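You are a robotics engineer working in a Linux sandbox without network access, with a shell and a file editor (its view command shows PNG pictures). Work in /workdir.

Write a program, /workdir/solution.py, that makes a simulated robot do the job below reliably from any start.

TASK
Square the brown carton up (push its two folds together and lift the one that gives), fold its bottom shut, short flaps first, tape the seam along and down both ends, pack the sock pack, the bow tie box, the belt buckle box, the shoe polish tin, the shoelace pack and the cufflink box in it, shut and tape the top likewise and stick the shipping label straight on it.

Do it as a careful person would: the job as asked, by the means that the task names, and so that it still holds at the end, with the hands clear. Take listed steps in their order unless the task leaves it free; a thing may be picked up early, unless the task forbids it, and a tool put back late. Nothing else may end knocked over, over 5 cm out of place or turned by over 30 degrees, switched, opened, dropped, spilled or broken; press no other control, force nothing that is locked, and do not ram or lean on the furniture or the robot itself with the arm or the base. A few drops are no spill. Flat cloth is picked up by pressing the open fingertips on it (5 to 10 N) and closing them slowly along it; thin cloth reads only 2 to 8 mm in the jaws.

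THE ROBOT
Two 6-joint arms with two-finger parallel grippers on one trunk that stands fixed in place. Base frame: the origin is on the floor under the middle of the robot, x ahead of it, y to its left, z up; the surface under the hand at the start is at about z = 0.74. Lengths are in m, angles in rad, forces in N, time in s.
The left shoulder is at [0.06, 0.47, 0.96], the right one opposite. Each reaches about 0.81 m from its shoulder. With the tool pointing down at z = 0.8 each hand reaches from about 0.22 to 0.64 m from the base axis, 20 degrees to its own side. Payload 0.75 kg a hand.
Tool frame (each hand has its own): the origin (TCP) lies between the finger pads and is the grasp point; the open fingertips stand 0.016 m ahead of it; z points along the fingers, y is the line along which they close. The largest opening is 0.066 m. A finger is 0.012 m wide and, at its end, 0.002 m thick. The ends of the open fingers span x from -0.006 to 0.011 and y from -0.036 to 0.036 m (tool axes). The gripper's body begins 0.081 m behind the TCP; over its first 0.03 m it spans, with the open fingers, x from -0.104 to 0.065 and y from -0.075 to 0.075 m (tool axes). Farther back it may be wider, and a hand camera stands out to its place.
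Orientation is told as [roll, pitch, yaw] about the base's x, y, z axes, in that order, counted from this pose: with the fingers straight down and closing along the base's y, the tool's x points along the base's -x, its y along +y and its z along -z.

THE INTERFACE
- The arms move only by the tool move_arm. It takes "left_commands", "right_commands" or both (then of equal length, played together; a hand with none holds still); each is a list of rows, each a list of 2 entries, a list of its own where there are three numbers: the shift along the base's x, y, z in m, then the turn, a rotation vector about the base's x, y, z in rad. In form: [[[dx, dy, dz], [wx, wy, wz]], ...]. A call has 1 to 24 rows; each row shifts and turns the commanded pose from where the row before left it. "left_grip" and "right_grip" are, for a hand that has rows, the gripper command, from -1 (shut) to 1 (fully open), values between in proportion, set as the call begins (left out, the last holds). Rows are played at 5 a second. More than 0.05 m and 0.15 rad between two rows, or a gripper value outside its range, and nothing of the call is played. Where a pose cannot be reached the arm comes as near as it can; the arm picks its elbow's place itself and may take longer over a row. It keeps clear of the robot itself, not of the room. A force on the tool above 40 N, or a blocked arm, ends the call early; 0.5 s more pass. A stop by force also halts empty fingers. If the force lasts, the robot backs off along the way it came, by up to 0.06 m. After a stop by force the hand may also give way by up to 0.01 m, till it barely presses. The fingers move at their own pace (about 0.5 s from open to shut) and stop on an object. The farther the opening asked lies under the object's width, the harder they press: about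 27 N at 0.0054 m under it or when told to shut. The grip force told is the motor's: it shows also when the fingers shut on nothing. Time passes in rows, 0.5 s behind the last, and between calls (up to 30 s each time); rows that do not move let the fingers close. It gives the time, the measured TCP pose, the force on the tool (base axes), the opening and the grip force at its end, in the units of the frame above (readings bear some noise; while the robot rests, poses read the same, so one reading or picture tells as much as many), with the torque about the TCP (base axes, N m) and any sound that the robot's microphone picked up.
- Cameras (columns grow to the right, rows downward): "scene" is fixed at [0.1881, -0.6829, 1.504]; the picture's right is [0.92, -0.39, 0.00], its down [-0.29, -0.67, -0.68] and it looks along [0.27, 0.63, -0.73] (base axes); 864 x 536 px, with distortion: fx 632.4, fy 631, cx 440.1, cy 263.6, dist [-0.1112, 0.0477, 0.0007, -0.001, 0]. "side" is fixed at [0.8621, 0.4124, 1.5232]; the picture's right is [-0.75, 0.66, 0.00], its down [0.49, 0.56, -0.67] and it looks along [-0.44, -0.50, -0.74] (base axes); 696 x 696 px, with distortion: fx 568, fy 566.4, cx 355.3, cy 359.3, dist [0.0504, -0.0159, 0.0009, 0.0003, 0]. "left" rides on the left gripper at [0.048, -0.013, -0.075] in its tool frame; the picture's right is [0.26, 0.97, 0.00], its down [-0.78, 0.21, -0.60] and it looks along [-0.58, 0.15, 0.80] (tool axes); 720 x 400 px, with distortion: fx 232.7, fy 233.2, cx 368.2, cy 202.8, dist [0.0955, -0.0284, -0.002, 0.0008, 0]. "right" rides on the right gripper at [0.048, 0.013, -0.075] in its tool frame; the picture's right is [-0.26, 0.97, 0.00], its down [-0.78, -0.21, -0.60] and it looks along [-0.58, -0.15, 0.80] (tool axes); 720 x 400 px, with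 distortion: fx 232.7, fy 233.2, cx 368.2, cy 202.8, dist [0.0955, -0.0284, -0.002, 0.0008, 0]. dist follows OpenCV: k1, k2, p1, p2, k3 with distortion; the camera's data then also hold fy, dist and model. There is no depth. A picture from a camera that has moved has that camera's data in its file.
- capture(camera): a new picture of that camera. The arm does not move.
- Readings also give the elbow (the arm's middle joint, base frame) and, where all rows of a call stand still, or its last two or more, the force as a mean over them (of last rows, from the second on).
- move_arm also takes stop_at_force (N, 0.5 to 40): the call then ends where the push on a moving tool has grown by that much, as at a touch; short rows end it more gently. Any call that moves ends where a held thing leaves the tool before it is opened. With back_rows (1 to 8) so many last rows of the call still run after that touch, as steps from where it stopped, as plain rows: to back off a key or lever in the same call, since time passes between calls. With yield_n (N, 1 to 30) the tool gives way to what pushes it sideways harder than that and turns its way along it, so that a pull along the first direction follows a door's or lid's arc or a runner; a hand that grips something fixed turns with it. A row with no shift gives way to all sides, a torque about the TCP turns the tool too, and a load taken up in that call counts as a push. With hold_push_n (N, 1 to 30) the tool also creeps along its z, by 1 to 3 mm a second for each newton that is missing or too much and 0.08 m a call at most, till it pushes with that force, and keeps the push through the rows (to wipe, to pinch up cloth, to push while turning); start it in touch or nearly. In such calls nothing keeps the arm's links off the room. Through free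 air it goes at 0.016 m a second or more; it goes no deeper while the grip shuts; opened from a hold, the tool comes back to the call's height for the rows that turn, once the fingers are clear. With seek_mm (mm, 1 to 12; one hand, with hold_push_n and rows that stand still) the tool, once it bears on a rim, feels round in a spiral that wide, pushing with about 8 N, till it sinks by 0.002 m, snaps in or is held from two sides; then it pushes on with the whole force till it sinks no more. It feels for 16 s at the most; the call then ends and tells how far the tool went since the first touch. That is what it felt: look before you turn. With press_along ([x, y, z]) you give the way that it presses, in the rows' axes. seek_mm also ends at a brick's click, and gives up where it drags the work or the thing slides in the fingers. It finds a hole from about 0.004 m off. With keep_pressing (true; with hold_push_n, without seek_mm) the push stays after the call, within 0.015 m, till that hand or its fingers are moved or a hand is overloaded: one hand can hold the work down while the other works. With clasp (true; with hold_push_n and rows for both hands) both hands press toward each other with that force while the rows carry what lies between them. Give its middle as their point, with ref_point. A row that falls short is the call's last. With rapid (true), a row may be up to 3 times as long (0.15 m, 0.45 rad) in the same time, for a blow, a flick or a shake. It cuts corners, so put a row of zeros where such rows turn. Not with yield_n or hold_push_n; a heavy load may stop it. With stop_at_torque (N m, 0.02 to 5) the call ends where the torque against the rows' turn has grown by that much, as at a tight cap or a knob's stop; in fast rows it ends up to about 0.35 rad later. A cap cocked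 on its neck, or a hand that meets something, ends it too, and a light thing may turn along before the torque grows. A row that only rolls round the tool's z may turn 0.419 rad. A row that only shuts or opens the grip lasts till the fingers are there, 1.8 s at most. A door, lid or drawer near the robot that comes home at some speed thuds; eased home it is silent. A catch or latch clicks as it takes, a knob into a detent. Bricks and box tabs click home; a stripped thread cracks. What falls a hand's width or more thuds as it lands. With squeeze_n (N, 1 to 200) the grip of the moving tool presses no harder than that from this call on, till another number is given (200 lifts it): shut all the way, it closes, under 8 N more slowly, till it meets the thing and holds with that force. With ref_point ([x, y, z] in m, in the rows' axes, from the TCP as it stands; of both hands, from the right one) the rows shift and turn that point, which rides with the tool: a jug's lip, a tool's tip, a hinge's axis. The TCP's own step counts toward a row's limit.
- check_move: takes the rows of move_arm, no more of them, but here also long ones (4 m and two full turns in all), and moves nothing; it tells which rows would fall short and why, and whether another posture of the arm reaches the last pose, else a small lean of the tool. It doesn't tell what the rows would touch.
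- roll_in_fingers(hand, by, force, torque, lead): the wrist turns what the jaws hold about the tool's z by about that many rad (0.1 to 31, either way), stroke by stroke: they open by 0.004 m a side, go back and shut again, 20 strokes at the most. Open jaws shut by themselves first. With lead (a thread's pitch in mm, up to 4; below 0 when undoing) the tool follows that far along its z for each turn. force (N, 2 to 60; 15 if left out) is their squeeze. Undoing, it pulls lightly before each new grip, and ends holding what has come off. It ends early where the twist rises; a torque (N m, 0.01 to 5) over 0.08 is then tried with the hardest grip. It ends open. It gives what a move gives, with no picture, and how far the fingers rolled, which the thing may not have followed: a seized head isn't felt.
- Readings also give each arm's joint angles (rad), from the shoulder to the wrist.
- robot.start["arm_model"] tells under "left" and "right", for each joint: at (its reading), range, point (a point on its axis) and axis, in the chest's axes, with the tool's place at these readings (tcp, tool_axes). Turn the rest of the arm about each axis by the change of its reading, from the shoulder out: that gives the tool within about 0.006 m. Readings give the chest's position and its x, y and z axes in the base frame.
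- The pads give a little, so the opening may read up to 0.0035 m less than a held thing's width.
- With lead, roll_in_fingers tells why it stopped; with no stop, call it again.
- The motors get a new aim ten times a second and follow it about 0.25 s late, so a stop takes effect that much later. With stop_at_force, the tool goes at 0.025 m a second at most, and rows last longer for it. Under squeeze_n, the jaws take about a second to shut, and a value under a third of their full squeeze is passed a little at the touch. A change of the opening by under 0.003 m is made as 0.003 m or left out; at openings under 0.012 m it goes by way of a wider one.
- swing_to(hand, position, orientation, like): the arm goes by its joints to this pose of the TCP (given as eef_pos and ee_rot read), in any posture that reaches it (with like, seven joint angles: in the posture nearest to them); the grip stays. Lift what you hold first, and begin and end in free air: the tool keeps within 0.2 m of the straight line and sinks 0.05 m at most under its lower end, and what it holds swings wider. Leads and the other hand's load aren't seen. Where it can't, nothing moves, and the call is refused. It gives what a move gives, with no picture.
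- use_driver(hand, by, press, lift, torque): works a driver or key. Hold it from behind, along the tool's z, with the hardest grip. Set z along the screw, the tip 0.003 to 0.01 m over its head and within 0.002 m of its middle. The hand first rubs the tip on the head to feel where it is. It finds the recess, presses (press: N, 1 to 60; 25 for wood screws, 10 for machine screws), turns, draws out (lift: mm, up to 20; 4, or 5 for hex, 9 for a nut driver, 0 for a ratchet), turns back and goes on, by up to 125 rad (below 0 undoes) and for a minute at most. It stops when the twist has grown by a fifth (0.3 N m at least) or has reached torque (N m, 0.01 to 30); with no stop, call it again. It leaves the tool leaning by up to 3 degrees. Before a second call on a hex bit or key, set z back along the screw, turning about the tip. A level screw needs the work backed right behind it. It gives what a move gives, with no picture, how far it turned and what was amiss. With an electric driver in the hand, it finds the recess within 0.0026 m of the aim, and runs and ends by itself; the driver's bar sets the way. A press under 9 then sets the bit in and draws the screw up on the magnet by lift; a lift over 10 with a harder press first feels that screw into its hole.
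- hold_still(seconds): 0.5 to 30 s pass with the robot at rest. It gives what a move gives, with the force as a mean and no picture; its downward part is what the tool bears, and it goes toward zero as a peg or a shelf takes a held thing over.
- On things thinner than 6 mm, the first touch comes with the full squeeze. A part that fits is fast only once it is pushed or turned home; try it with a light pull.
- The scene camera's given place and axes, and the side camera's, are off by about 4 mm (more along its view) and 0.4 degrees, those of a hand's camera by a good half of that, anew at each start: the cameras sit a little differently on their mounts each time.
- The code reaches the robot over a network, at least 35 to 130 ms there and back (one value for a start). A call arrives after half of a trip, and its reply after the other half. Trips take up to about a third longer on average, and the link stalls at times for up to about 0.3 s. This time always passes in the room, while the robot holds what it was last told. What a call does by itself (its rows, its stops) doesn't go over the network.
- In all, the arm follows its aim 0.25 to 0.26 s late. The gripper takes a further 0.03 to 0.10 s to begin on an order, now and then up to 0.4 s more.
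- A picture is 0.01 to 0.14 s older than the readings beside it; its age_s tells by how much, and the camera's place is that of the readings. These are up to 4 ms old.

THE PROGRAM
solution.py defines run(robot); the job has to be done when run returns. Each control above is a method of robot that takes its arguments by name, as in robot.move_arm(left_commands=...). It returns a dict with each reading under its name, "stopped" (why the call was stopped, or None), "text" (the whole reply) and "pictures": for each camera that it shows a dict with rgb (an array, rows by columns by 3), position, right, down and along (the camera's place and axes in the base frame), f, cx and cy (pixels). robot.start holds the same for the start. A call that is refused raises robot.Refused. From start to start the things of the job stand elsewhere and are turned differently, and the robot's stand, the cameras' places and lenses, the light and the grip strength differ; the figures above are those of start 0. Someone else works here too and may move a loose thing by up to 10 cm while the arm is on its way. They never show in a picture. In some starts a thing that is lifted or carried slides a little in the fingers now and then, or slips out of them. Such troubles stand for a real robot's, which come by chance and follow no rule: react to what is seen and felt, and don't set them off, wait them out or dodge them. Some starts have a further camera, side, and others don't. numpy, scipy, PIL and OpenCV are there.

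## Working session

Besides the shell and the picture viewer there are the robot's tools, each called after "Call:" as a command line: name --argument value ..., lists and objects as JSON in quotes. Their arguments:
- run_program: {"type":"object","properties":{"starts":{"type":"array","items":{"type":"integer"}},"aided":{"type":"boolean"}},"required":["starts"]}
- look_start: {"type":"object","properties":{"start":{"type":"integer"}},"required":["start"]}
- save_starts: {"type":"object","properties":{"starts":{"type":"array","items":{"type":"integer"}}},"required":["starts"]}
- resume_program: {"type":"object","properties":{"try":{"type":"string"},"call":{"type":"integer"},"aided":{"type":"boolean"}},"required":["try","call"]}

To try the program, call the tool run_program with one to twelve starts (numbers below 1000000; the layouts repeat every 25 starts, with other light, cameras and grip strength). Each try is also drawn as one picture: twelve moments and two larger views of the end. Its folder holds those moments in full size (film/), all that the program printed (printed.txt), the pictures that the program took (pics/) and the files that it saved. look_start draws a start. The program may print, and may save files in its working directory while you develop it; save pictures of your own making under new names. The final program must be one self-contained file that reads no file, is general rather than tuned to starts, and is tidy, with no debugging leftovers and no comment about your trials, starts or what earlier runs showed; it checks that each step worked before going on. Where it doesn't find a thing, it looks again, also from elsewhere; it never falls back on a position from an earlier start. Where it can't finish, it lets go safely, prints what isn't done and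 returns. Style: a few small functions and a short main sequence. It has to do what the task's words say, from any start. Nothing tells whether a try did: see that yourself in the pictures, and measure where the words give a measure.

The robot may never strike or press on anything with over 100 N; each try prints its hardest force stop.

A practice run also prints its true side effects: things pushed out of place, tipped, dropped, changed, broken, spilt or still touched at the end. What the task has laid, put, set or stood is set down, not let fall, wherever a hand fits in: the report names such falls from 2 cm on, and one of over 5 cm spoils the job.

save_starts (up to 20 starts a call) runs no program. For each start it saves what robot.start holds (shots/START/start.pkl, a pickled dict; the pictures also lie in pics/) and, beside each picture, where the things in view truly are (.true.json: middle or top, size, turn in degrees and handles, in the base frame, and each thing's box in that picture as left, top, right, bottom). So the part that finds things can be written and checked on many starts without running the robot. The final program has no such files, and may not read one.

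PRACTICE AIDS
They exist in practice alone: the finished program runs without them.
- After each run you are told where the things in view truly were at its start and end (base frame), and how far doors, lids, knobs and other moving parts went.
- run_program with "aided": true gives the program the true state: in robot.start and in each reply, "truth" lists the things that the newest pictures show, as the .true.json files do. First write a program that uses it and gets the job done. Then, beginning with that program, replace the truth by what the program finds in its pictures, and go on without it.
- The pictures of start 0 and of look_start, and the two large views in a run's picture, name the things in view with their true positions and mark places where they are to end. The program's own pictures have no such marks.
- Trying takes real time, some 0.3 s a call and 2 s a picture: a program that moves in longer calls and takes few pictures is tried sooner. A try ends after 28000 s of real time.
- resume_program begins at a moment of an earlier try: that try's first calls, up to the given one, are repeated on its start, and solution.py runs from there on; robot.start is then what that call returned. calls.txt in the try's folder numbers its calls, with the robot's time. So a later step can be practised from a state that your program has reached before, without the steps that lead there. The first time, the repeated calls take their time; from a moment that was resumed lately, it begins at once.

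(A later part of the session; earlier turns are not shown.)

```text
truly, at the end (base frame, m): brown carton middle [0.435, -0.001, 0.795], turned -34.0 degrees; sock pack middle [0.407, -0.042, 0.766], turned 145.0 degrees; brown carton inside top [0.387, -0.073, 0.748], turned -34.0 degrees; bow tie box middle [0.367, -0.102, 0.76], turned -34.0 degrees; belt buckle box middle [0.412, -0.044, 0.797], turned -36.0 degrees; shoe polish tin middle [0.405, -0.044, 0.82], turned 119.0 degrees; shoelace pack middle [0.369, -0.104, 0.783], turned -34.0 degrees; cufflink box middle [0.369, -0.1, 0.808], turned -122.0 degrees; shipping label middle [0.409, -0.039, 0.85], turned -124.0 degrees; model cannon middle [0.306, 0.532, 0.751], turned -115.0 degrees; ship hull middle [0.5, 0.646, 0.791], turned -90.0 degrees
truly, parts that move: brown carton left bottom flap turns from 90 (shut) to 0 (open) degrees: 0 at the start, 0 to 157.3 on the way, 89.7 at the end; brown carton back bottom flap turns from 90 (shut) to 0 (open) degrees: 0 at the start, -41.6 to 90.6 on the way, 90 at the end; brown carton back wall turns from 90 (shut) to 0 (open) degrees: 178 at the start, 45 to 178 on the way, 89.9 at the end; brown carton front bottom flap turns from 90 (shut) to 0 (open) degrees: 0 at the start, -38.7 to 90.6 on the way, 90 at the end; brown carton left wall turns from 90 (shut) to 0 (open) degrees: 2 at the start, 2 to 135 on the way, 90.1 at the end; brown carton back top flap turns from 90 (shut) to 0 (open) degrees: 0 at the start, -37.6 to 90.7 on the way, 90.1 at the end; brown carton front top flap turns from 90 (shut) to 0 (open) degrees: 0 at the start, -42 to 90.6 on the way, 90.6 at the end; brown carton right wall turns from 90 (shut) to 0 (open) degrees: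 2 at the start, 2 to 91.4 on the way, 90.1 at the end

start 264: the program ran to its end; ended at 2697 s after 1165 calls; force stops 0; side effects: none; picture: runs/119_start264/film.png
truly, at the start (base frame, m): brown carton middle [0.48, -0.135, 0.742], turned -90.0 degrees; sock pack middle [0.355, 0.07, 0.759], turned -87.0 degrees; brown carton inside top [0.433, -0.135, 0.828], turned -90.0 degrees; bow tie box middle [0.441, 0.099, 0.753], turned 5.0 degrees; belt buckle box middle [0.51, 0.193, 0.752], turned -94.0 degrees; shoe polish tin middle [0.312, 0.247, 0.751], turned -89.0 degrees; shoelace pack middle [0.446, 0.033, 0.75], turned -7.0 degrees; cufflink box middle [0.543, 0.098, 0.755], turned 154.0 degrees; shipping label middle [0.64, 0.125, 0.815], turned -90.0 degrees; small sail middle [0.405, 0.282, 0.779], turned -90.0 degrees; small sail middle [0.405, 0.337, 0.779], turned -90.0 degrees; brown carton front bottom flap middle [0.384, -0.135, 0.742], turned to 0.0 degrees (shut 90.0, open 0.0); brown carton left bottom flap middle [0.388, -0.1, 0.749], turned to 0.0 degrees (shut 90.0, open 0.0); brown carton back bottom flap middle [0.384, -0.305, 0.752], turned to 0.0 degrees (shut 90.0, open 0.0); sail stand middle [0.405, 0.335, 0.77], turned -90.0 degrees; brown carton left wall middle [0.48, -0.1, 0.749], turned to 2.0 degrees (shut 90.0, open 0.0)
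truly, at the end (base frame, m): brown carton middle [0.468, -0.197, 0.742], turned -65.0 degrees; sock pack middle [0.321, 0.14, 0.759], turned 10.0 degrees; brown carton inside top [0.425, -0.217, 0.828], turned -65.0 degrees; bow tie box middle [0.441, 0.099, 0.753], turned 5.0 degrees; belt buckle box middle [0.51, 0.193, 0.752], turned -94.0 degrees; shoe polish tin middle [0.312, 0.247, 0.751], turned -89.0 degrees; shoelace pack middle [0.649, 0.251, 0.75], turned -46.0 degrees; cufflink box middle [0.543, 0.098, 0.755], turned 154.0 degrees; shipping label middle [0.64, 0.125, 0.815], turned -90.0 degrees; ship cabin middle [0.37, 0.815, 0.759], turned -82.0 degrees; lifeboat middle [0.355, 0.665, 0.748], turned -100.0 degrees; large sail middle [0.405, 0.932, 0.784], turned -90.0 degrees; model cannon middle [0.356, 0.532, 0.751], turned -115.0 degrees
truly, parts that move: brown carton front bottom flap turns from 90 (shut) to 0 (open) degrees: 0 at the start, 0 to 0.1 on the way, 0.1 at the end; brown carton left bottom flap turns from 90 (shut) to 0 (open) degrees: 0 at the start, 0 to 0.1 on the way, 0.1 at the end; brown carton back bottom flap turns from 90 (shut) to 0 (open) degrees: 0 at the start, 0 to 0.1 on the way, 0.1 at the end; brown carton left wall turns from 90 (shut) to 0 (open) degrees: 2 at the start, 2 to 2 on the way, 2 at the end; brown carton right bottom flap turns from 90 (shut) to 0 (open) degrees: -0 at the start, -0.1 to -0 on the way, -0 at the end; brown carton back wall turns from 90 (shut) to 0 (open) degrees: 178 at the start, 178 to 178 on the way, 178 at the end; brown carton right wall turns from 90 (shut) to 0 (open) degrees: 2 at the start, 2 to 2 on the way, 2 at the end; brown carton back top flap turns from 90 (shut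) to 0 (open) degrees: 0 at the start, 0 to 0 on the way, 0 at the end
Stopped because the right hand cannot reach [ 0.44 -0.15  0.76]. Not done: square the carton, stand it bottom up, spread the bottom flaps, fold the bottom shut, tape the bottom, lay it down, stand it top up, spread the top flaps, pack the goods, fold the top shut, tape the top, stick the label on

start 265: the program ran to its end; ended at 2026 s after 1046 calls; force stops 0; side effects: none; picture: runs/119_start265/film.png
truly, at the start (base frame, m): brown carton middle [0.368, -0.096, 0.742], turned -77.0 degrees; sock pack middle [0.302, 0.104, 0.759], turned 171.0 degrees; brown carton inside top [0.323, -0.106, 0.828], turned -77.0 degrees; bow tie box middle [0.39, 0.122, 0.753], turned -88.0 degrees; belt buckle box middle [0.391, 0.226, 0.752], turned -105.0 degrees; shoe polish tin middle [0.479, 0.17, 0.751], turned -17.0 degrees; shoelace pack middle [0.545, 0.075, 0.75], turned 17.0 degrees; cufflink box middle [0.299, 0.234, 0.755], turned 126.0 degrees; shipping label middle [0.587, 0.196, 0.815], turned -99.0 degrees; brown carton left bottom flap middle [0.271, -0.082, 0.749], turned to 0.0 degrees (shut 90.0, open 0.0); brown carton left wall middle [0.361, -0.062, 0.749], turned to 2.0 degrees (shut 90.0, open 0.0); brown carton front bottom flap middle [0.274, -0.117, 0.742], turned to 0.0 degrees (shut 90.0, open 0.0); small sail middle [0.355, 0.331, 0.779], turned -90.0 degrees; brown carton back bottom flap middle [0.312, -0.283, 0.752], turned to 0.0 degrees (shut 90.0, open 0.0); brown carton back wall middle [0.406, -0.262, 0.752], turned to 178.0 degrees (shut 90.0, open 0.0); brown carton left top flap middle [0.451, -0.041, 0.749], turned to 0.0 degrees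 (shut 90.0, open 0.0)
truly, at the end (base frame, m): brown carton middle [0.428, 0.003, 0.795], turned -33.0 degrees; sock pack middle [0.4, -0.04, 0.766], turned 147.0 degrees; brown carton inside top [0.381, -0.07, 0.748], turned -33.0 degrees; bow tie box middle [0.363, -0.098, 0.76], turned -26.0 degrees; belt buckle box middle [0.403, -0.04, 0.797], turned 158.0 degrees; shoe polish tin middle [0.399, -0.039, 0.82], turned -85.0 degrees; shoelace pack middle [0.365, -0.098, 0.783], turned -24.0 degrees; cufflink box middle [0.364, -0.098, 0.808], turned 56.0 degrees; shipping label middle [0.406, -0.035, 0.85], turned -124.0 degrees; lifeboat middle [0.305, 0.715, 0.748], turned -100.0 degrees; model cannon middle [0.306, 0.582, 0.751], turned -115.0 degrees; ship hull middle [0.5, 0.695, 0.791], turned -90.0 degrees
truly, parts that move: brown carton left bottom flap turns from 90 (shut) to 0 (open) degrees: 0 at the start, 0 to 160.8 on the way, 89.7 at the end; brown carton left wall turns from 90 (shut) to 0 (open) degrees: 2 at the start, 2 to 135 on the way, 89.7 at the end; brown carton front bottom flap turns from 90 (shut) to 0 (open) degrees: 0 at the start, -37.6 to 90.6 on the way, 90 at the end; brown carton back bottom flap turns from 90 (shut) to 0 (open) degrees: 0 at the start, -44 to 90.7 on the way, 90 at the end; brown carton back wall turns from 90 (shut) to 0 (open) degrees: 178 at the start, 45 to 178 on the way, 90.3 at the end; brown carton left top flap turns from 90 (shut) to 0 (open) degrees: 0 at the start, 0 to 159.2 on the way, 94.4 at the end; brown carton front top flap turns from 90 (shut) to 0 (open) degrees: 0 at the start, -40.9 to 90.6 on the way, 90.5 at the end; brown carton back top flap turns from 90 (shut) to 0 (open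) degrees: 0 at the start, -36.7 to 90.5 on the way, 90 at the end

start 309: the program ran to its end; ended at 2628 s after 1419 calls; force stops 0; side effects: none; picture: runs/119_start309/film.png
truly, at the start (base frame, m): brown carton middle [0.574, -0.297, 0.742], turned -92.0 degrees; sock pack middle [0.342, -0.022, 0.759], turned -84.0 degrees; brown carton inside top [0.527, -0.295, 0.828], turned -92.0 degrees; bow tie box middle [0.387, -0.153, 0.753], turned -91.0 degrees; belt buckle box middle [0.445, 0.036, 0.752], turned -87.0 degrees; shoe polish tin middle [0.546, 0.01, 0.751], turned -94.0 degrees; shoelace pack middle [0.501, -0.094, 0.75], turned -156.0 degrees; cufflink box middle [0.31, 0.101, 0.755], turned 12.0 degrees; shipping label middle [0.64, -0.085, 0.815], turned -85.0 degrees; small sail middle [0.405, 0.131, 0.779], turned -90.0 degrees; small sail middle [0.405, 0.186, 0.779], turned -90.0 degrees; brown carton back bottom flap middle [0.471, -0.463, 0.752], turned to 0.0 degrees (shut 90.0, open 0.0); small sail middle [0.405, 0.241, 0.779], turned -90.0 degrees; brown carton front bottom flap middle [0.477, -0.293, 0.742], turned to 0.0 degrees (shut 90.0, open 0.0); sail stand middle [0.405, 0.185, 0.77], turned -90.0 degrees; brown carton left bottom flap middle [0.483, -0.258, 0.749], turned to 0.0 degrees (shut 90.0, open 0.0)
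truly, at the end (base frame, m): brown carton middle [0.411, 0.021, 0.795], turned -35.0 degrees; sock pack middle [0.388, -0.022, 0.766], turned -33.0 degrees; brown carton inside top [0.361, -0.05, 0.748], turned -35.0 degrees; bow tie box middle [0.342, -0.076, 0.76], turned -28.0 degrees; belt buckle box middle [0.386, -0.022, 0.797], turned -43.0 degrees; shoe polish tin middle [0.383, -0.019, 0.82], turned -127.0 degrees; shoelace pack middle [0.343, -0.078, 0.783], turned 146.0 degrees; cufflink box middle [0.348, -0.081, 0.808], turned -35.0 degrees; shipping label middle [0.382, -0.014, 0.85], turned -124.0 degrees; large sail middle [0.405, 0.781, 0.784], turned -90.0 degrees
truly, parts that move: brown carton back bottom flap turns from 90 (shut) to 0 (open) degrees: 0 at the start, -42.7 to 90.6 on the way, 90 at the end; brown carton front bottom flap turns from 90 (shut) to 0 (open) degrees: 0 at the start, -40.9 to 90.6 on the way, 90 at the end; brown carton left bottom flap turns from 90 (shut) to 0 (open) degrees: 0 at the start, 0 to 151.2 on the way, 89.7 at the end; brown carton right bottom flap turns from 90 (shut) to 0 (open) degrees: -0 at the start, -0 to 163.4 on the way, 89.9 at the end; brown carton back wall turns from 90 (shut) to 0 (open) degrees: 178 at the start, 45 to 178 on the way, 89.9 at the end; brown carton left wall turns from 90 (shut) to 0 (open) degrees: 2 at the start, 2 to 135 on the way, 90.1 at the end; brown carton right wall turns from 90 (shut) to 0 (open) degrees: 2 at the start, 2 to 135 on the way, 90.1 at the end; brown carton back top flap turns from 90 (shut) to 0 (open) degrees: 0 at the start, -38.6 to 90.6 on the way, 90.1 at the end

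start 266: the program ran to its end; ended at 2152 s after 1160 calls; force stops 0; side effects: none; picture: runs/119_start266/film.png
truly, at the start (base frame, m): brown carton middle [0.494, -0.139, 0.742], turned -85.0 degrees; sock pack middle [0.298, -0.032, 0.759], turned -97.0 degrees; brown carton inside top [0.447, -0.143, 0.828], turned -85.0 degrees; bow tie box middle [0.393, 0.075, 0.753], turned -97.0 degrees; belt buckle box middle [0.387, 0.19, 0.752], turned -93.0 degrees; shoe polish tin middle [0.461, 0.173, 0.751], turned -83.0 degrees; shoelace pack middle [0.501, 0.043, 0.75], turned -88.0 degrees; cufflink box middle [0.294, 0.176, 0.755], turned -76.0 degrees; shipping label middle [0.584, 0.16, 0.815], turned -77.0 degrees; small sail middle [0.355, 0.281, 0.779], turned -90.0 degrees; topmast middle [0.49, 0.255, 0.783], turned -70.0 degrees; small sail middle [0.355, 0.336, 0.779], turned -90.0 degrees; topmast middle [0.49, 0.315, 0.783], turned -80.0 degrees; sail stand middle [0.355, 0.335, 0.77], turned -90.0 degrees; label feeder middle [0.609, 0.166, 0.777], turned -77.0 degrees; small sail middle [0.355, 0.391, 0.779], turned -90.0 degrees
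truly, at the end (base frame, m): brown carton middle [0.438, 0.005, 0.795], turned -34.0 degrees; sock pack middle [0.404, -0.035, 0.766], turned -38.0 degrees; brown carton inside top [0.389, -0.067, 0.748], turned -34.0 degrees; bow tie box middle [0.369, -0.099, 0.76], turned -34.0 degrees; belt buckle box middle [0.413, -0.038, 0.797], turned 140.0 degrees; shoe polish tin middle [0.413, -0.04, 0.82], turned -110.0 degrees; shoelace pack middle [0.369, -0.096, 0.783], turned -33.0 degrees; shipping label middle [0.418, -0.032, 0.85], turned -125.0 degrees; ship cabin middle [0.32, 0.815, 0.759], turned -82.0 degrees; lifeboat middle [0.305, 0.665, 0.748], turned -100.0 degrees; large sail middle [0.355, 0.931, 0.784], turned -90.0 degrees; model cannon middle [0.306, 0.532, 0.751], turned -115.0 degrees; sail stand middle [0.355, 0.985, 0.775], turned -90.0 degrees
truly, parts that move: brown carton left bottom flap turns from 90 (shut) to 0 (open) degrees: 0 at the start, 0 to 154.7 on the way, 89.7 at the end; brown carton front bottom flap turns from 90 (shut) to 0 (open) degrees: 0 at the start, -38.9 to 90.8 on the way, 90 at the end; brown carton left wall turns from 90 (shut) to 0 (open) degrees: 2 at the start, 2 to 91.8 on the way, 89.8 at the end; brown carton back bottom flap turns from 90 (shut) to 0 (open) degrees: 0 at the start, -42.2 to 90.8 on the way, 90 at the end; brown carton right bottom flap turns from 90 (shut) to 0 (open) degrees: -0 at the start, -0 to 163 on the way, 89.7 at the end; brown carton back wall turns from 90 (shut) to 0 (open) degrees: 178 at the start, 45 to 178 on the way, 90.2 at the end; brown carton right wall turns from 90 (shut) to 0 (open) degrees: 2 at the start, 2 to 135 on the way, 89.8 at the end; brown carton back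 top flap turns from 90 (shut) to 0 (open) degrees: 0 at the start, -38.7 to 90.7 on the way, 90.1 at the end

start 267: the program ran to its end; ended at 2213 s after 1203 calls; force stops 0; side effects: none; picture: runs/119_start267/film.png
truly, at the start (base frame, m): brown carton middle [0.38, -0.165, 0.742], turned -85.0 degrees; sock pack middle [0.309, 0.064, 0.759], turned -84.0 degrees; brown carton inside top [0.333, -0.169, 0.828], turned -85.0 degrees; bow tie box middle [0.398, 0.057, 0.753], turned -87.0 degrees; belt buckle box middle [0.364, 0.16, 0.752], turned -174.0 degrees; shoe polish tin middle [0.475, 0.168, 0.751], turned -74.0 degrees; shoelace pack middle [0.507, 0.047, 0.75], turned 107.0 degrees; cufflink box middle [0.285, 0.179, 0.755], turned 26.0 degrees; shipping label middle [0.618, 0.115, 0.815], turned -74.0 degrees; brown carton left wall middle [0.376, -0.13, 0.749], turned to 2.0 degrees (shut 90.0, open 0.0); brown carton left bottom flap middle [0.284, -0.138, 0.749], turned to 0.0 degrees (shut 90.0, open 0.0); brown carton front bottom flap middle [0.284, -0.174, 0.742], turned to 0.0 degrees (shut 90.0, open 0.0); brown carton left top flap middle [0.468, -0.122, 0.749], turned to 0.0 degrees (shut 90.0, open 0.0); brown carton front top flap middle [0.475, -0.156, 0.742], turned to 0.0 degrees (shut 90.0, open 0.0); brown carton back wall middle [0.395, -0.334, 0.752], turned to 178.0 degrees (shut 90.0, open 0.0); brown carton back bottom flap middle [0.299, -0.343, 0.752], turned to 0.0 degrees (shut 90.0, open 0.0)
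truly, at the end (base frame, m): brown carton middle [0.429, 0.004, 0.795], turned -34.0 degrees; sock pack middle [0.407, -0.039, 0.765], turned 147.0 degrees; brown carton inside top [0.38, -0.068, 0.748], turned -34.0 degrees; bow tie box middle [0.363, -0.096, 0.76], turned -28.0 degrees; belt buckle box middle [0.402, -0.034, 0.795], turned 144.0 degrees; cufflink box middle [0.363, -0.096, 0.808], turned -119.0 degrees; shipping label middle [0.406, -0.033, 0.85], turned -124.0 degrees; ship cabin middle [0.32, 0.815, 0.759], turned -82.0 degrees; lifeboat middle [0.305, 0.665, 0.748], turned -100.0 degrees; large sail middle [0.355, 0.932, 0.784], turned -90.0 degrees; model cannon middle [0.306, 0.532, 0.751], turned -115.0 degrees; sail stand middle [0.355, 0.985, 0.775], turned -90.0 degrees; ship hull middle [0.5, 0.646, 0.791], turned -90.0 degrees
truly, parts that move: brown carton left wall turns from 90 (shut) to 0 (open) degrees: 2 at the start, 2 to 94.5 on the way, 89.8 at the end; brown carton left bottom flap turns from 90 (shut) to 0 (open) degrees: 0 at the start, 0 to 154.5 on the way, 89.7 at the end; brown carton front bottom flap turns from 90 (shut) to 0 (open) degrees: 0 at the start, -37.4 to 90.7 on the way, 90 at the end; brown carton left top flap turns from 90 (shut) to 0 (open) degrees: 0 at the start, 0 to 164.2 on the way, 97.3 at the end; brown carton front top flap turns from 90 (shut) to 0 (open) degrees: 0 at the start, -41.7 to 90.7 on the way, 90.6 at the end; brown carton back wall turns from 90 (shut) to 0 (open) degrees: 178 at the start, 45 to 178 on the way, 90.2 at the end; brown carton back bottom flap turns from 90 (shut) to 0 (open) degrees: 0 at the start, -42.7 to 90.6 on the way, 90 at the end; brown carton back top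 flap turns from 90 (shut) to 0 (open) degrees: 0 at the start, -37.8 to 90.7 on the way, 90.2 at the end

start 268: the program ran to its end; ended at 2099 s after 1106 calls; force stops 0; side effects: none; picture: runs/119_start268/film.png
truly, at the start (base frame, m): brown carton middle [0.452, -0.074, 0.742], turned -101.0 degrees; sock pack middle [0.353, 0.14, 0.759], turned -92.0 degrees; brown carton inside top [0.405, -0.066, 0.828], turned -101.0 degrees; bow tie box middle [0.439, 0.126, 0.753], turned -88.0 degrees; belt buckle box middle [0.44, 0.236, 0.752], turned 107.0 degrees; shoe polish tin middle [0.567, 0.239, 0.751], turned -81.0 degrees; shoelace pack middle [0.535, 0.151, 0.75], turned 0.0 degrees; cufflink box middle [0.333, 0.249, 0.755], turned -54.0 degrees; shipping label middle [0.637, 0.109, 0.815], turned -76.0 degrees; brown carton front bottom flap middle [0.357, -0.056, 0.742], turned to 0.0 degrees (shut 90.0, open 0.0); brown carton left bottom flap middle [0.367, -0.023, 0.749], turned to 0.0 degrees (shut 90.0, open 0.0); brown carton back bottom flap middle [0.326, -0.223, 0.752], turned to 0.0 degrees (shut 90.0, open 0.0); brown carton left wall middle [0.458, -0.04, 0.749], turned to 2.0 degrees (shut 90.0, open 0.0); brown carton back wall middle [0.42, -0.241, 0.752], turned to 178.0 degrees (shut 90.0, open 0.0); brown carton right bottom flap middle [0.323, -0.259, 0.745], turned to -0.0 degrees (shut 90.0, open 0.0); brown carton right wall middle [0.414, -0.276, 0.745], turned to 2.0 degrees (shut 90.0, open 0.0)
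truly, at the end (base frame, m): brown carton middle [0.431, -0.003, 0.795], turned -33.0 degrees; sock pack middle [0.403, -0.048, 0.766], turned -33.0 degrees; brown carton inside top [0.384, -0.076, 0.748], turned -33.0 degrees; bow tie box middle [0.362, -0.107, 0.76], turned -34.0 degrees; belt buckle box middle [0.407, -0.048, 0.797], turned -34.0 degrees; shoe polish tin middle [0.402, -0.046, 0.82], turned -148.0 degrees; shoelace pack middle [0.366, -0.106, 0.783], turned -32.0 degrees; cufflink box middle [0.369, -0.106, 0.808], turned -122.0 degrees; shipping label middle [0.411, -0.041, 0.85], turned -123.0 degrees; lifeboat middle [0.355, 0.715, 0.748], turned -100.0 degrees; ship cabin middle [0.37, 0.865, 0.759], turned -82.0 degrees; model cannon middle [0.356, 0.582, 0.751], turned -115.0 degrees; large sail middle [0.405, 0.981, 0.784], turned -90.0 degrees
truly, parts that move: brown carton front bottom flap turns from 90 (shut) to 0 (open) degrees: 0 at the start, -39.2 to 90.7 on the way, 90 at the end; brown carton left bottom flap turns from 90 (shut) to 0 (open) degrees: 0 at the start, 0 to 155.7 on the way, 89.7 at the end; brown carton back bottom flap turns from 90 (shut) to 0 (open) degrees: 0 at the start, -42.7 to 90.6 on the way, 90 at the end; brown carton left wall turns from 90 (shut) to 0 (open) degrees: 2 at the start, 2 to 91.5 on the way, 90.6 at the end; brown carton back wall turns from 90 (shut) to 0 (open) degrees: 178 at the start, 45 to 178 on the way, 89.4 at the end; brown carton right bottom flap turns from 90 (shut) to 0 (open) degrees: -0 at the start, -0 to 163.2 on the way, 89.7 at the end; brown carton right wall turns from 90 (shut) to 0 (open) degrees: 2 at the start, 2 to 135 on the way, 90.6 at the end; brown carton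 back top flap turns from 90 (shut) to 0 (open) degrees: 0 at the start, -38.2 to 90.6 on the way, 90 at the end

start 269: the program ran to its end; ended at 2301 s after 1230 calls; force stops 1, the hardest at 40 N; side effects: none; picture: runs/119_start269/film.png
truly, at the start (base frame, m): brown carton middle [0.537, -0.216, 0.742], turned -93.0 degrees; sock pack middle [0.355, 0.02, 0.759], turned -87.0 degrees; brown carton inside top [0.49, -0.214, 0.828], turned -93.0 degrees; bow tie box middle [0.44, 0.02, 0.753], turned -92.0 degrees; belt buckle box middle [0.44, 0.127, 0.752], turned -87.0 degrees; shoe polish tin middle [0.544, 0.137, 0.751], turned -33.0 degrees; shoelace pack middle [0.518, 0.02, 0.75], turned -86.0 degrees; cufflink box middle [0.313, 0.129, 0.755], turned 163.0 degrees; shipping label middle [0.64, 0.075, 0.815], turned -90.0 degrees; brown carton left bottom flap middle [0.447, -0.176, 0.749], turned to 0.0 degrees (shut 90.0, open 0.0); brown carton front bottom flap middle [0.441, -0.211, 0.742], turned to 0.0 degrees (shut 90.0, open 0.0); brown carton back bottom flap middle [0.432, -0.381, 0.752], turned to 0.0 degrees (shut 90.0, open 0.0); brown carton left wall middle [0.539, -0.181, 0.749], turned to 2.0 degrees (shut 90.0, open 0.0); brown carton right bottom flap middle [0.434, -0.416, 0.745], turned to -0.0 degrees (shut 90.0, open 0.0); brown carton back wall middle [0.528, -0.386, 0.752], turned to 178.0 degrees (shut 90.0, open 0.0); brown carton right wall middle [0.526, -0.421, 0.745], turned to 2.0 degrees (shut 90.0, open 0.0)
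truly, at the end (base frame, m): brown carton middle [0.43, -0.004, 0.795], turned -34.0 degrees; sock pack middle [0.4, -0.046, 0.766], turned -33.0 degrees; brown carton inside top [0.382, -0.077, 0.748], turned -34.0 degrees; bow tie box middle [0.36, -0.107, 0.76], turned -34.0 degrees; belt buckle box middle [0.405, -0.05, 0.797], turned -27.0 degrees; shoe polish tin middle [0.401, -0.049, 0.82], turned -90.0 degrees; shoelace pack middle [0.366, -0.11, 0.783], turned -36.0 degrees; cufflink box middle [0.361, -0.104, 0.808], turned -120.0 degrees; shipping label middle [0.407, -0.043, 0.85], turned -124.0 degrees
truly, parts that move: brown carton left bottom flap turns from 90 (shut) to 0 (open) degrees: 0 at the start, 0 to 159.3 on the way, 89.7 at the end; brown carton front bottom flap turns from 90 (shut) to 0 (open) degrees: 0 at the start, -38.3 to 90.5 on the way, 90 at the end; brown carton back bottom flap turns from 90 (shut) to 0 (open) degrees: 0 at the start, -40.5 to 90.5 on the way, 90 at the end; brown carton left wall turns from 90 (shut) to 0 (open) degrees: 2 at the start, 2 to 121.8 on the way, 88.9 at the end; brown carton right bottom flap turns from 90 (shut) to 0 (open) degrees: -0 at the start, -0 to 162.1 on the way, 89.7 at the end; brown carton back wall turns from 90 (shut) to 0 (open) degrees: 178 at the start, 45 to 178 on the way, 91.1 at the end; brown carton right wall turns from 90 (shut) to 0 (open) degrees: 2 at the start, 2 to 135 on the way, 88.9 at the end; brown carton back top flap turns from 90 (shut) to 0 (open) degrees: 0 at the start, -39.2 to 90.5 on the way, 90 at the end

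start 271: the program ran to its end; ended at 2253 s after 1211 calls; force stops 0; side effects: none; picture: runs/119_start271/film.png
truly, at the start (base frame, m): brown carton middle [0.431, -0.093, 0.742], turned -87.0 degrees; sock pack middle [0.293, 0.097, 0.759], turned -100.0 degrees; brown carton inside top [0.384, -0.095, 0.828], turned -87.0 degrees; bow tie box middle [0.39, 0.114, 0.753], turned -89.0 degrees; belt buckle box middle [0.376, 0.227, 0.752], turned -101.0 degrees; shoe polish tin middle [0.463, 0.222, 0.751], turned -121.0 degrees; shoelace pack middle [0.492, 0.114, 0.75], turned -88.0 degrees; cufflink box middle [0.298, 0.201, 0.755], turned -76.0 degrees; shipping label middle [0.589, 0.131, 0.815], turned -61.0 degrees; small sail middle [0.355, 0.331, 0.779], turned -90.0 degrees; small sail middle [0.355, 0.386, 0.779], turned -90.0 degrees; topmast middle [0.49, 0.305, 0.783], turned -70.0 degrees; sail stand middle [0.355, 0.385, 0.77], turned -90.0 degrees; topmast middle [0.49, 0.365, 0.783], turned -80.0 degrees; small sail middle [0.355, 0.441, 0.779], turned -90.0 degrees; brown carton left bottom flap middle [0.337, -0.063, 0.749], turned to 0.0 degrees (shut 90.0, open 0.0)
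truly, at the end (base frame, m): brown carton middle [0.427, -0.006, 0.795], turned -33.0 degrees; sock pack middle [0.394, -0.046, 0.766], turned -39.0 degrees; brown carton inside top [0.38, -0.079, 0.748], turned -33.0 degrees; bow tie box middle [0.356, -0.113, 0.771], turned 150.0 degrees; belt buckle box middle [0.4, -0.048, 0.797], turned 157.0 degrees; shoe polish tin middle [0.362, -0.105, 0.826], turned 112.0 degrees; shoelace pack middle [0.359, -0.107, 0.805], turned 147.0 degrees; cufflink box middle [0.401, -0.046, 0.824], turned -124.0 degrees; shipping label middle [0.405, -0.046, 0.85], turned -122.0 degrees; lifeboat middle [0.305, 0.715, 0.748], turned -100.0 degrees; ship cabin middle [0.32, 0.865, 0.759], turned -82.0 degrees; model cannon middle [0.306, 0.582, 0.751], turned -115.0 degrees; large sail middle [0.355, 0.981, 0.784], turned -90.0 degrees; ship hull middle [0.5, 0.695, 0.791], turned -90.0 degrees; small sail middle [0.355, 0.441, 0.779], turned -90.0 degrees; sail stand middle [0.355, 1.035, 0.775], turned -90.0 degrees
truly, parts that move: brown carton left bottom flap turns from 90 (shut) to 0 (open) degrees: 0 at the start, 0 to 161.3 on the way, 89.7 at the end; brown carton front bottom flap turns from 90 (shut) to 0 (open) degrees: 0 at the start, -38.7 to 90.6 on the way, 90 at the end; brown carton left wall turns from 90 (shut) to 0 (open) degrees: 2 at the start, 2 to 135 on the way, 90 at the end; brown carton back bottom flap turns from 90 (shut) to 0 (open) degrees: 0 at the start, -42.6 to 90.6 on the way, 90 at the end; brown carton back wall turns from 90 (shut) to 0 (open) degrees: 178 at the start, 45 to 178 on the way, 90 at the end; brown carton right wall turns from 90 (shut) to 0 (open) degrees: 2 at the start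, 2 to 135 on the way, 90 at the end; brown carton right bottom flap turns from 90 (shut) to 0 (open) degrees: -0 at the start, -0 to 160.5 on the way, 89.9 at the end; brown carton back top flap turns from 90 (shut) to 0 (open) degrees: 0 at the start, -39.1 to 90.7 on the way, 90.1 at the end
```

View /workdir/runs/119_start284/film.png

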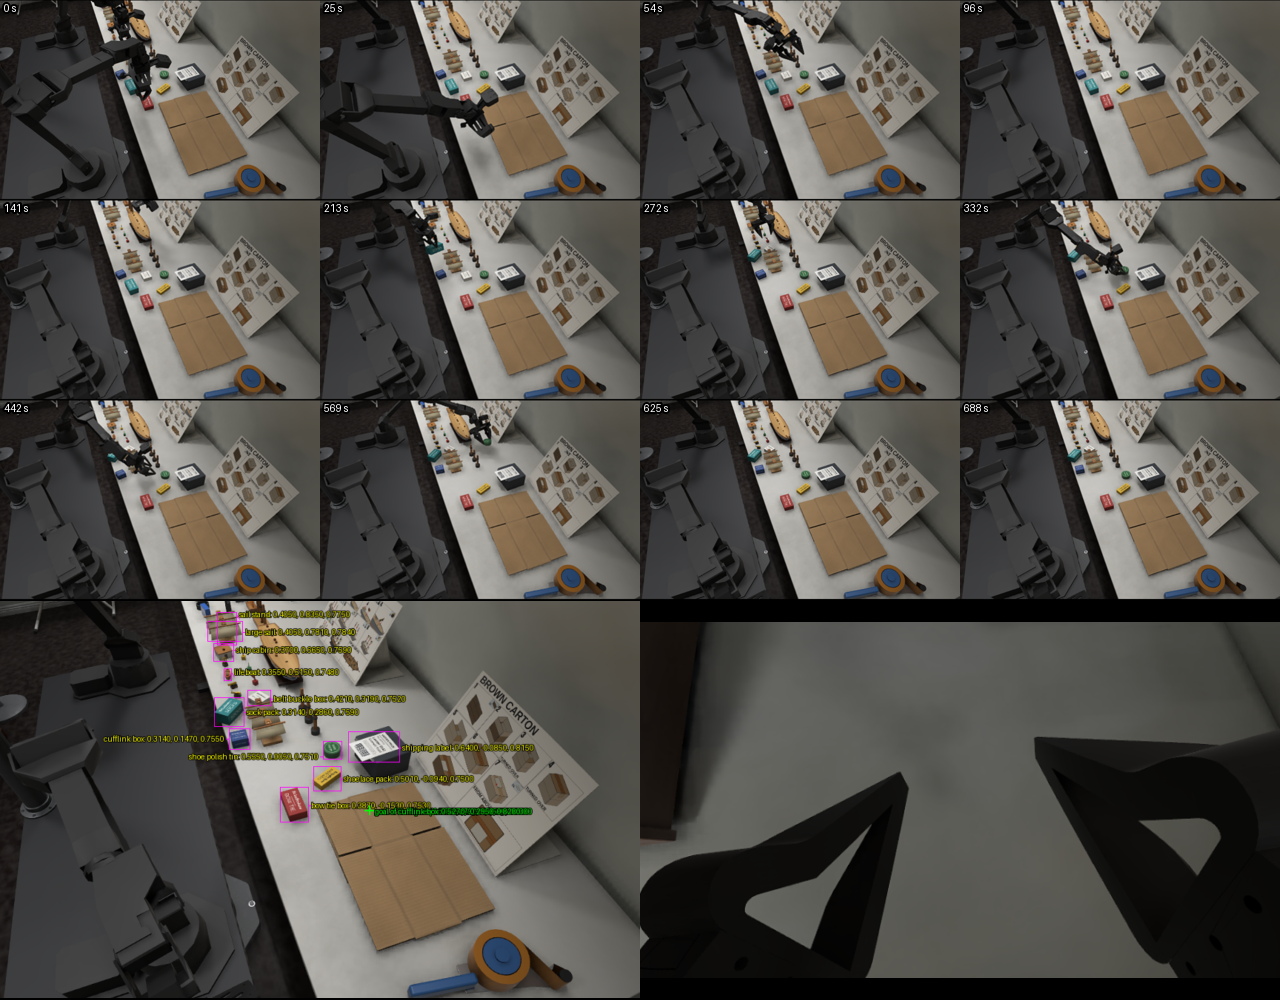

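View /workdir/runs/119_start264/film.png

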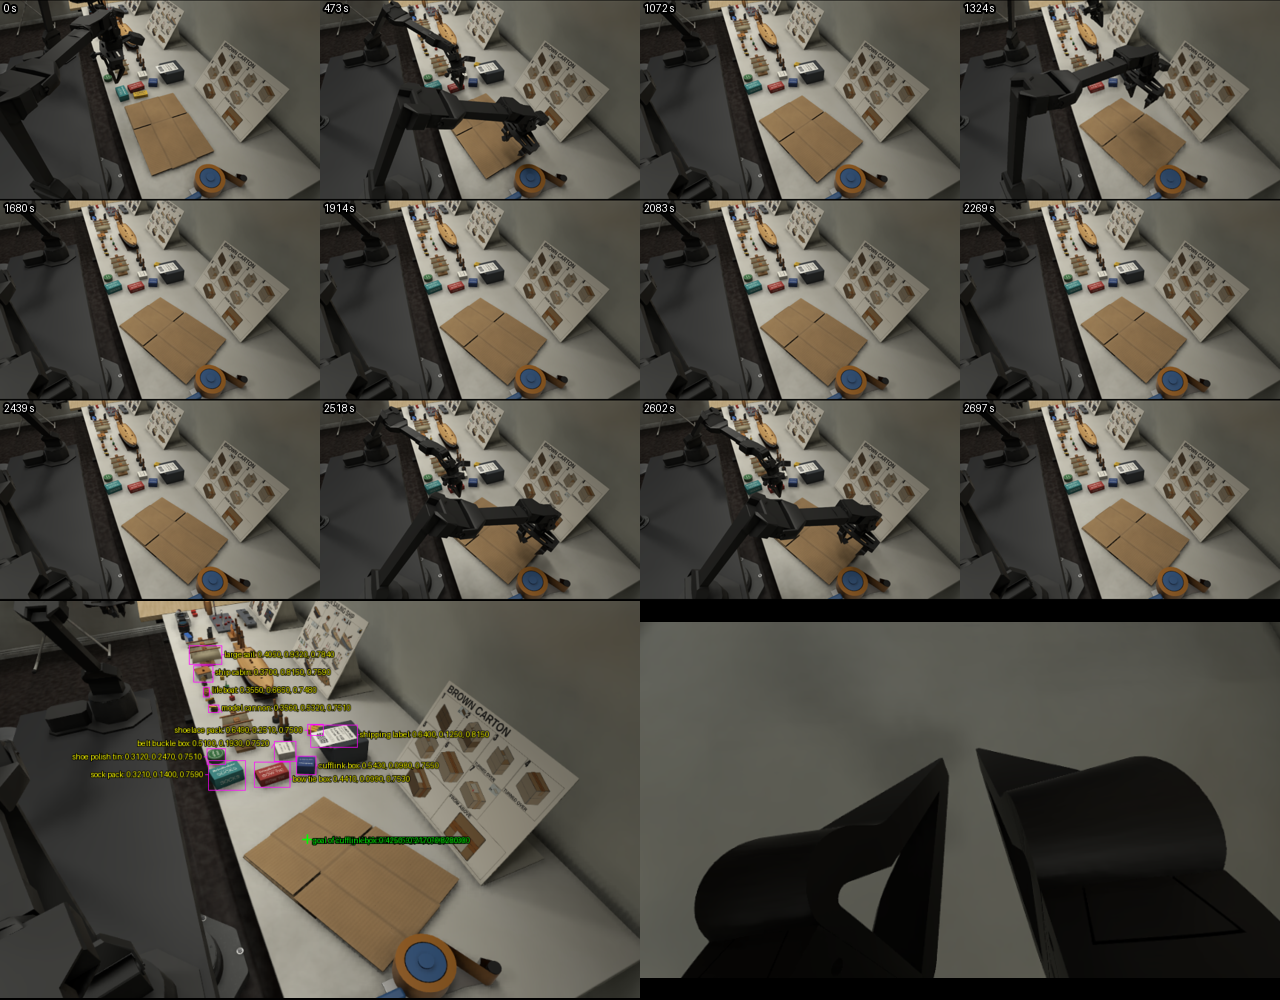

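```bash
cd /workdir; sed -n '/^def free_place(/,/^def goods_moved/p' src/g_goods.py; ls runs/119_start284/pics/*.png | sed 's/.*\///' | sort -n | tail -60 | tr '\n' ' '; echo; ls runs/119_start264/pics/*.png | sed 's/.*\///' | sort -n | sed -n '50,130p' | tr '\n' ' '; cat dev/pm.py; cat rows
```

```text
def free_place(job,arm,good,zone,lean):
    """The good at the best of those places, near by and easily grasped again, or None."""
    now=stack(job.around(good)); later=when_packing(job,good) if zone else now; zone=zone or job.box.boards()
    places=[(min(room,grasp_room(arm,there,0,lean,now),grasp_room(arm,there,0,LEAN,later))-0.02*norm(there.place[:2]-good.place[:2]),there) for there,room in free_places(job,good,zone)]
    for room,there in sorted(places,key=lambda entry:-entry[0])[:80]:
        if room>-0.014 and all(roomy_posture(arm,grasp_way(arm,there,0,*case),case[1],gape(good,0)) is not None for case in ((lean,now),(LEAN,later))): return there
def move_to(job,arm,good,there,lean):
    way=grasp_way(arm,there.at(there.place,there.level+0.001),0,lean,stack(job.around(good)))
    if set_down(job,arm,good,way[:3]): good.place,good.level=there.place,there.level
    job.look_for(good,arm); job.park(arm)
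def put_aside(job,good,zone):
    """Move a good out of a zone, or at least to where it can be grasped better; tells whether there was room to pick it up."""
    arm=job.rig.left; lean=take(job,arm,good,LEANS)
    if lean is None: return False
    there=free_place(job,arm,good,zone,lean) or lean!=LEAN and free_place(job,arm,good,[],lean)
    if not there: raise Trouble(f'there is no room to put the {good.name} aside')
    move_to(job,arm,good,there,lean); return True
def pass_over(job,good,leans):
    """Have the right hand bring a far good to where the left one can grasp it; tells whether it could."""
    left,right=job.rig.left,job.rig.right; solids=job.around(good); stacked=stack(solids); places=np.mgrid[job.edge+0.045:0.55:0.02,-0.15:0.2:0.02,0.4:1.3:0.4].reshape(3,-1).T
    if norm(good.top()-shoulder('left'))<0.66: return False
    if not plan_grasp(right,good,LEANS,stacked) and free_up(job,right,good,LEANS): job.look_for(good,right)
    plan=plan_grasp(right,good,LEANS,stacked)
    for there in map(good.at,places[np.argsort(-places[:,1])] if plan else ()):
        if footing(there.solids()[0],solids)>0.008 and grasp_room(right,there,0,plan[2],stacked)>0.003 and best_room(left,there,leans,stacked)>0.003:
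            job.park(left); lean=take(job,right,good,[plan[2]])
            if lean is not None: move_to(job,right,good,there,lean)
            return lean is not None
    return False
def make_way(job,good,zone):
    """Put a neighbour of a hemmed-in good further off."""
    away=np.arctan2(*(good.place[:2]-shoulder('left')[:2])[::-1]); zone=zone+[area([*good.place[:2],away],[-0.16,-0.08],[0.07,0.08])]
    near=sorted([other for other in job.goods if other is not good and footing(other.solids()[0],zone[-1:])<0],key=lambda other:norm(other.place[:2]-good.place[:2]))
    if not any(put_aside(job,other,zone) for other in near): raise Trouble(f'there is no room to grasp the {good.name}')
def goods_moved(job):
022_right.png 025_right.png 027_right.png 034_left.png 037_left.png 039_left.png 042_left.png 044_left.png 047_left.png 049_left.png 053_scene.png 056_right.png 058_right.png 064_left.png 066_left.png 069_left.png 071_left.png 074_left.png 076_left.png 078_left.png 081_left.png 083_left.png 086_left.png 088_left.png 091_left.png 098_left.png 099_scene.png 120_left.png 121_scene.png 128_left.png 129_scene.png 150_left.png 151_scene.png 159_left.png 160_scene.png 197_left.png 199_left.png 204_right.png 206_right.png 208_scene.png 212_left.png 213_scene.png 249_left.png 251_left.png 256_right.png 258_right.png 260_scene.png 264_left.png 265_scene.png 279_left.png 280_scene.png 287_left.png 288_scene.png 325_left.png 327_left.png 331_right.png 333_right.png 335_scene.png 339_left.png 340_scene.png 
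164_left.png 167_left.png 170_scene.png 182_right.png 184_right.png 186_scene.png 198_right.png 200_right.png 202_scene.png 210_scene.png 211_left.png 212_right.png 224_left.png 227_left.png 231_right.png 233_right.png 236_scene.png 238_left.png 240_left.png 244_scene.png 248_scene.png 249_left.png 250_right.png 262_left.png 264_left.png 269_right.png 271_right.png 273_scene.png 275_left.png 277_left.png 280_scene.png 284_scene.png 285_left.png 286_right.png 316_left.png 318_left.png 322_right.png 324_right.png 327_scene.png 329_left.png 331_left.png 334_scene.png 338_scene.png 339_left.png 340_right.png 352_left.png 354_left.png 358_right.png 361_right.png 363_scene.png 365_left.png 367_left.png 370_scene.png 374_scene.png 375_left.png 376_right.png 388_left.png 390_left.png 394_right.png 396_right.png 399_scene.png 401_left.png 403_left.png 406_scene.png 418_right.png 420_right.png 422_scene.png 427_scene.png 428_left.png 429_right.png 441_left.png 443_left.png 447_right.png 449_right.png 451_scene.png 453_left.png 455_left.png 458_scene.png 462_scene.png 463_left.png 464_right.png """pm RUN A B cam cols w [x0 y0 x1 y1]: montage of a run's pictures"""
import sys,glob,os,cv2,numpy as np
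run,a,b,cam,cols,w=sys.argv[1],int(sys.argv[2]),int(sys.argv[3]),sys.argv[4],int(sys.argv[5]),int(sys.argv[6]); crop=list(map(int,sys.argv[7:11]))
d=sorted(glob.glob(f'/workdir/runs/{run}*'))[-1]; ims=[]
for f in sorted(glob.glob(d+'/pics/*.png'),key=lambda f:int(os.path.basename(f).split('_')[0])):
    n,name=os.path.basename(f)[:-4].split('_')
    if a<=int(n)<=b and name in cam.split(','):
        im=cv2.imread(f)
        if crop: im=im[crop[1]:crop[3],crop[0]:crop[2]]
        h=ims[0].shape[0] if ims else int(w*im.shape[0]/im.shape[1]); im=cv2.resize((255*(im/255.)**0.8).astype(np.uint8),(w,h),interpolation=cv2.INTER_AREA); cv2.putText(im,n+name[0],(4,16),0,0.55,(0,255,255),2); ims.append(im)
while len(ims)%cols: ims.append(ims[0]*0)
cv2.imwrite('/workdir/v/m.png',np.vstack([np.hstack(ims[i:i+cols]) for i in range(0,len(ims),cols)])); print(len(ims))
#!/bin/bash
# rows RUN A B [q]: log rows
cd /workdir; awk -v a=$2 -v b=$3 '{n=($1=="##"||$1=="!!"||$1=="#t")?$2:$1; if(n+0>0)c=n+0} c>=a&&c<=b' $(ls -d runs/$1*|tail -1)/log.txt | { [ -z "$4" ] && sed 's/ q \[[^]]*\]//' || cat; } | tr -s ' ' | sed 's/\[ /[/g;s/ \]/]/g;s/0\.\([0-9]\)/.\1/g;s/push \[-\?0\. -\?0\. -\?0\.\] //;s/ rot \[[^]]*\]//' | cut -c1-${W:-150}
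```

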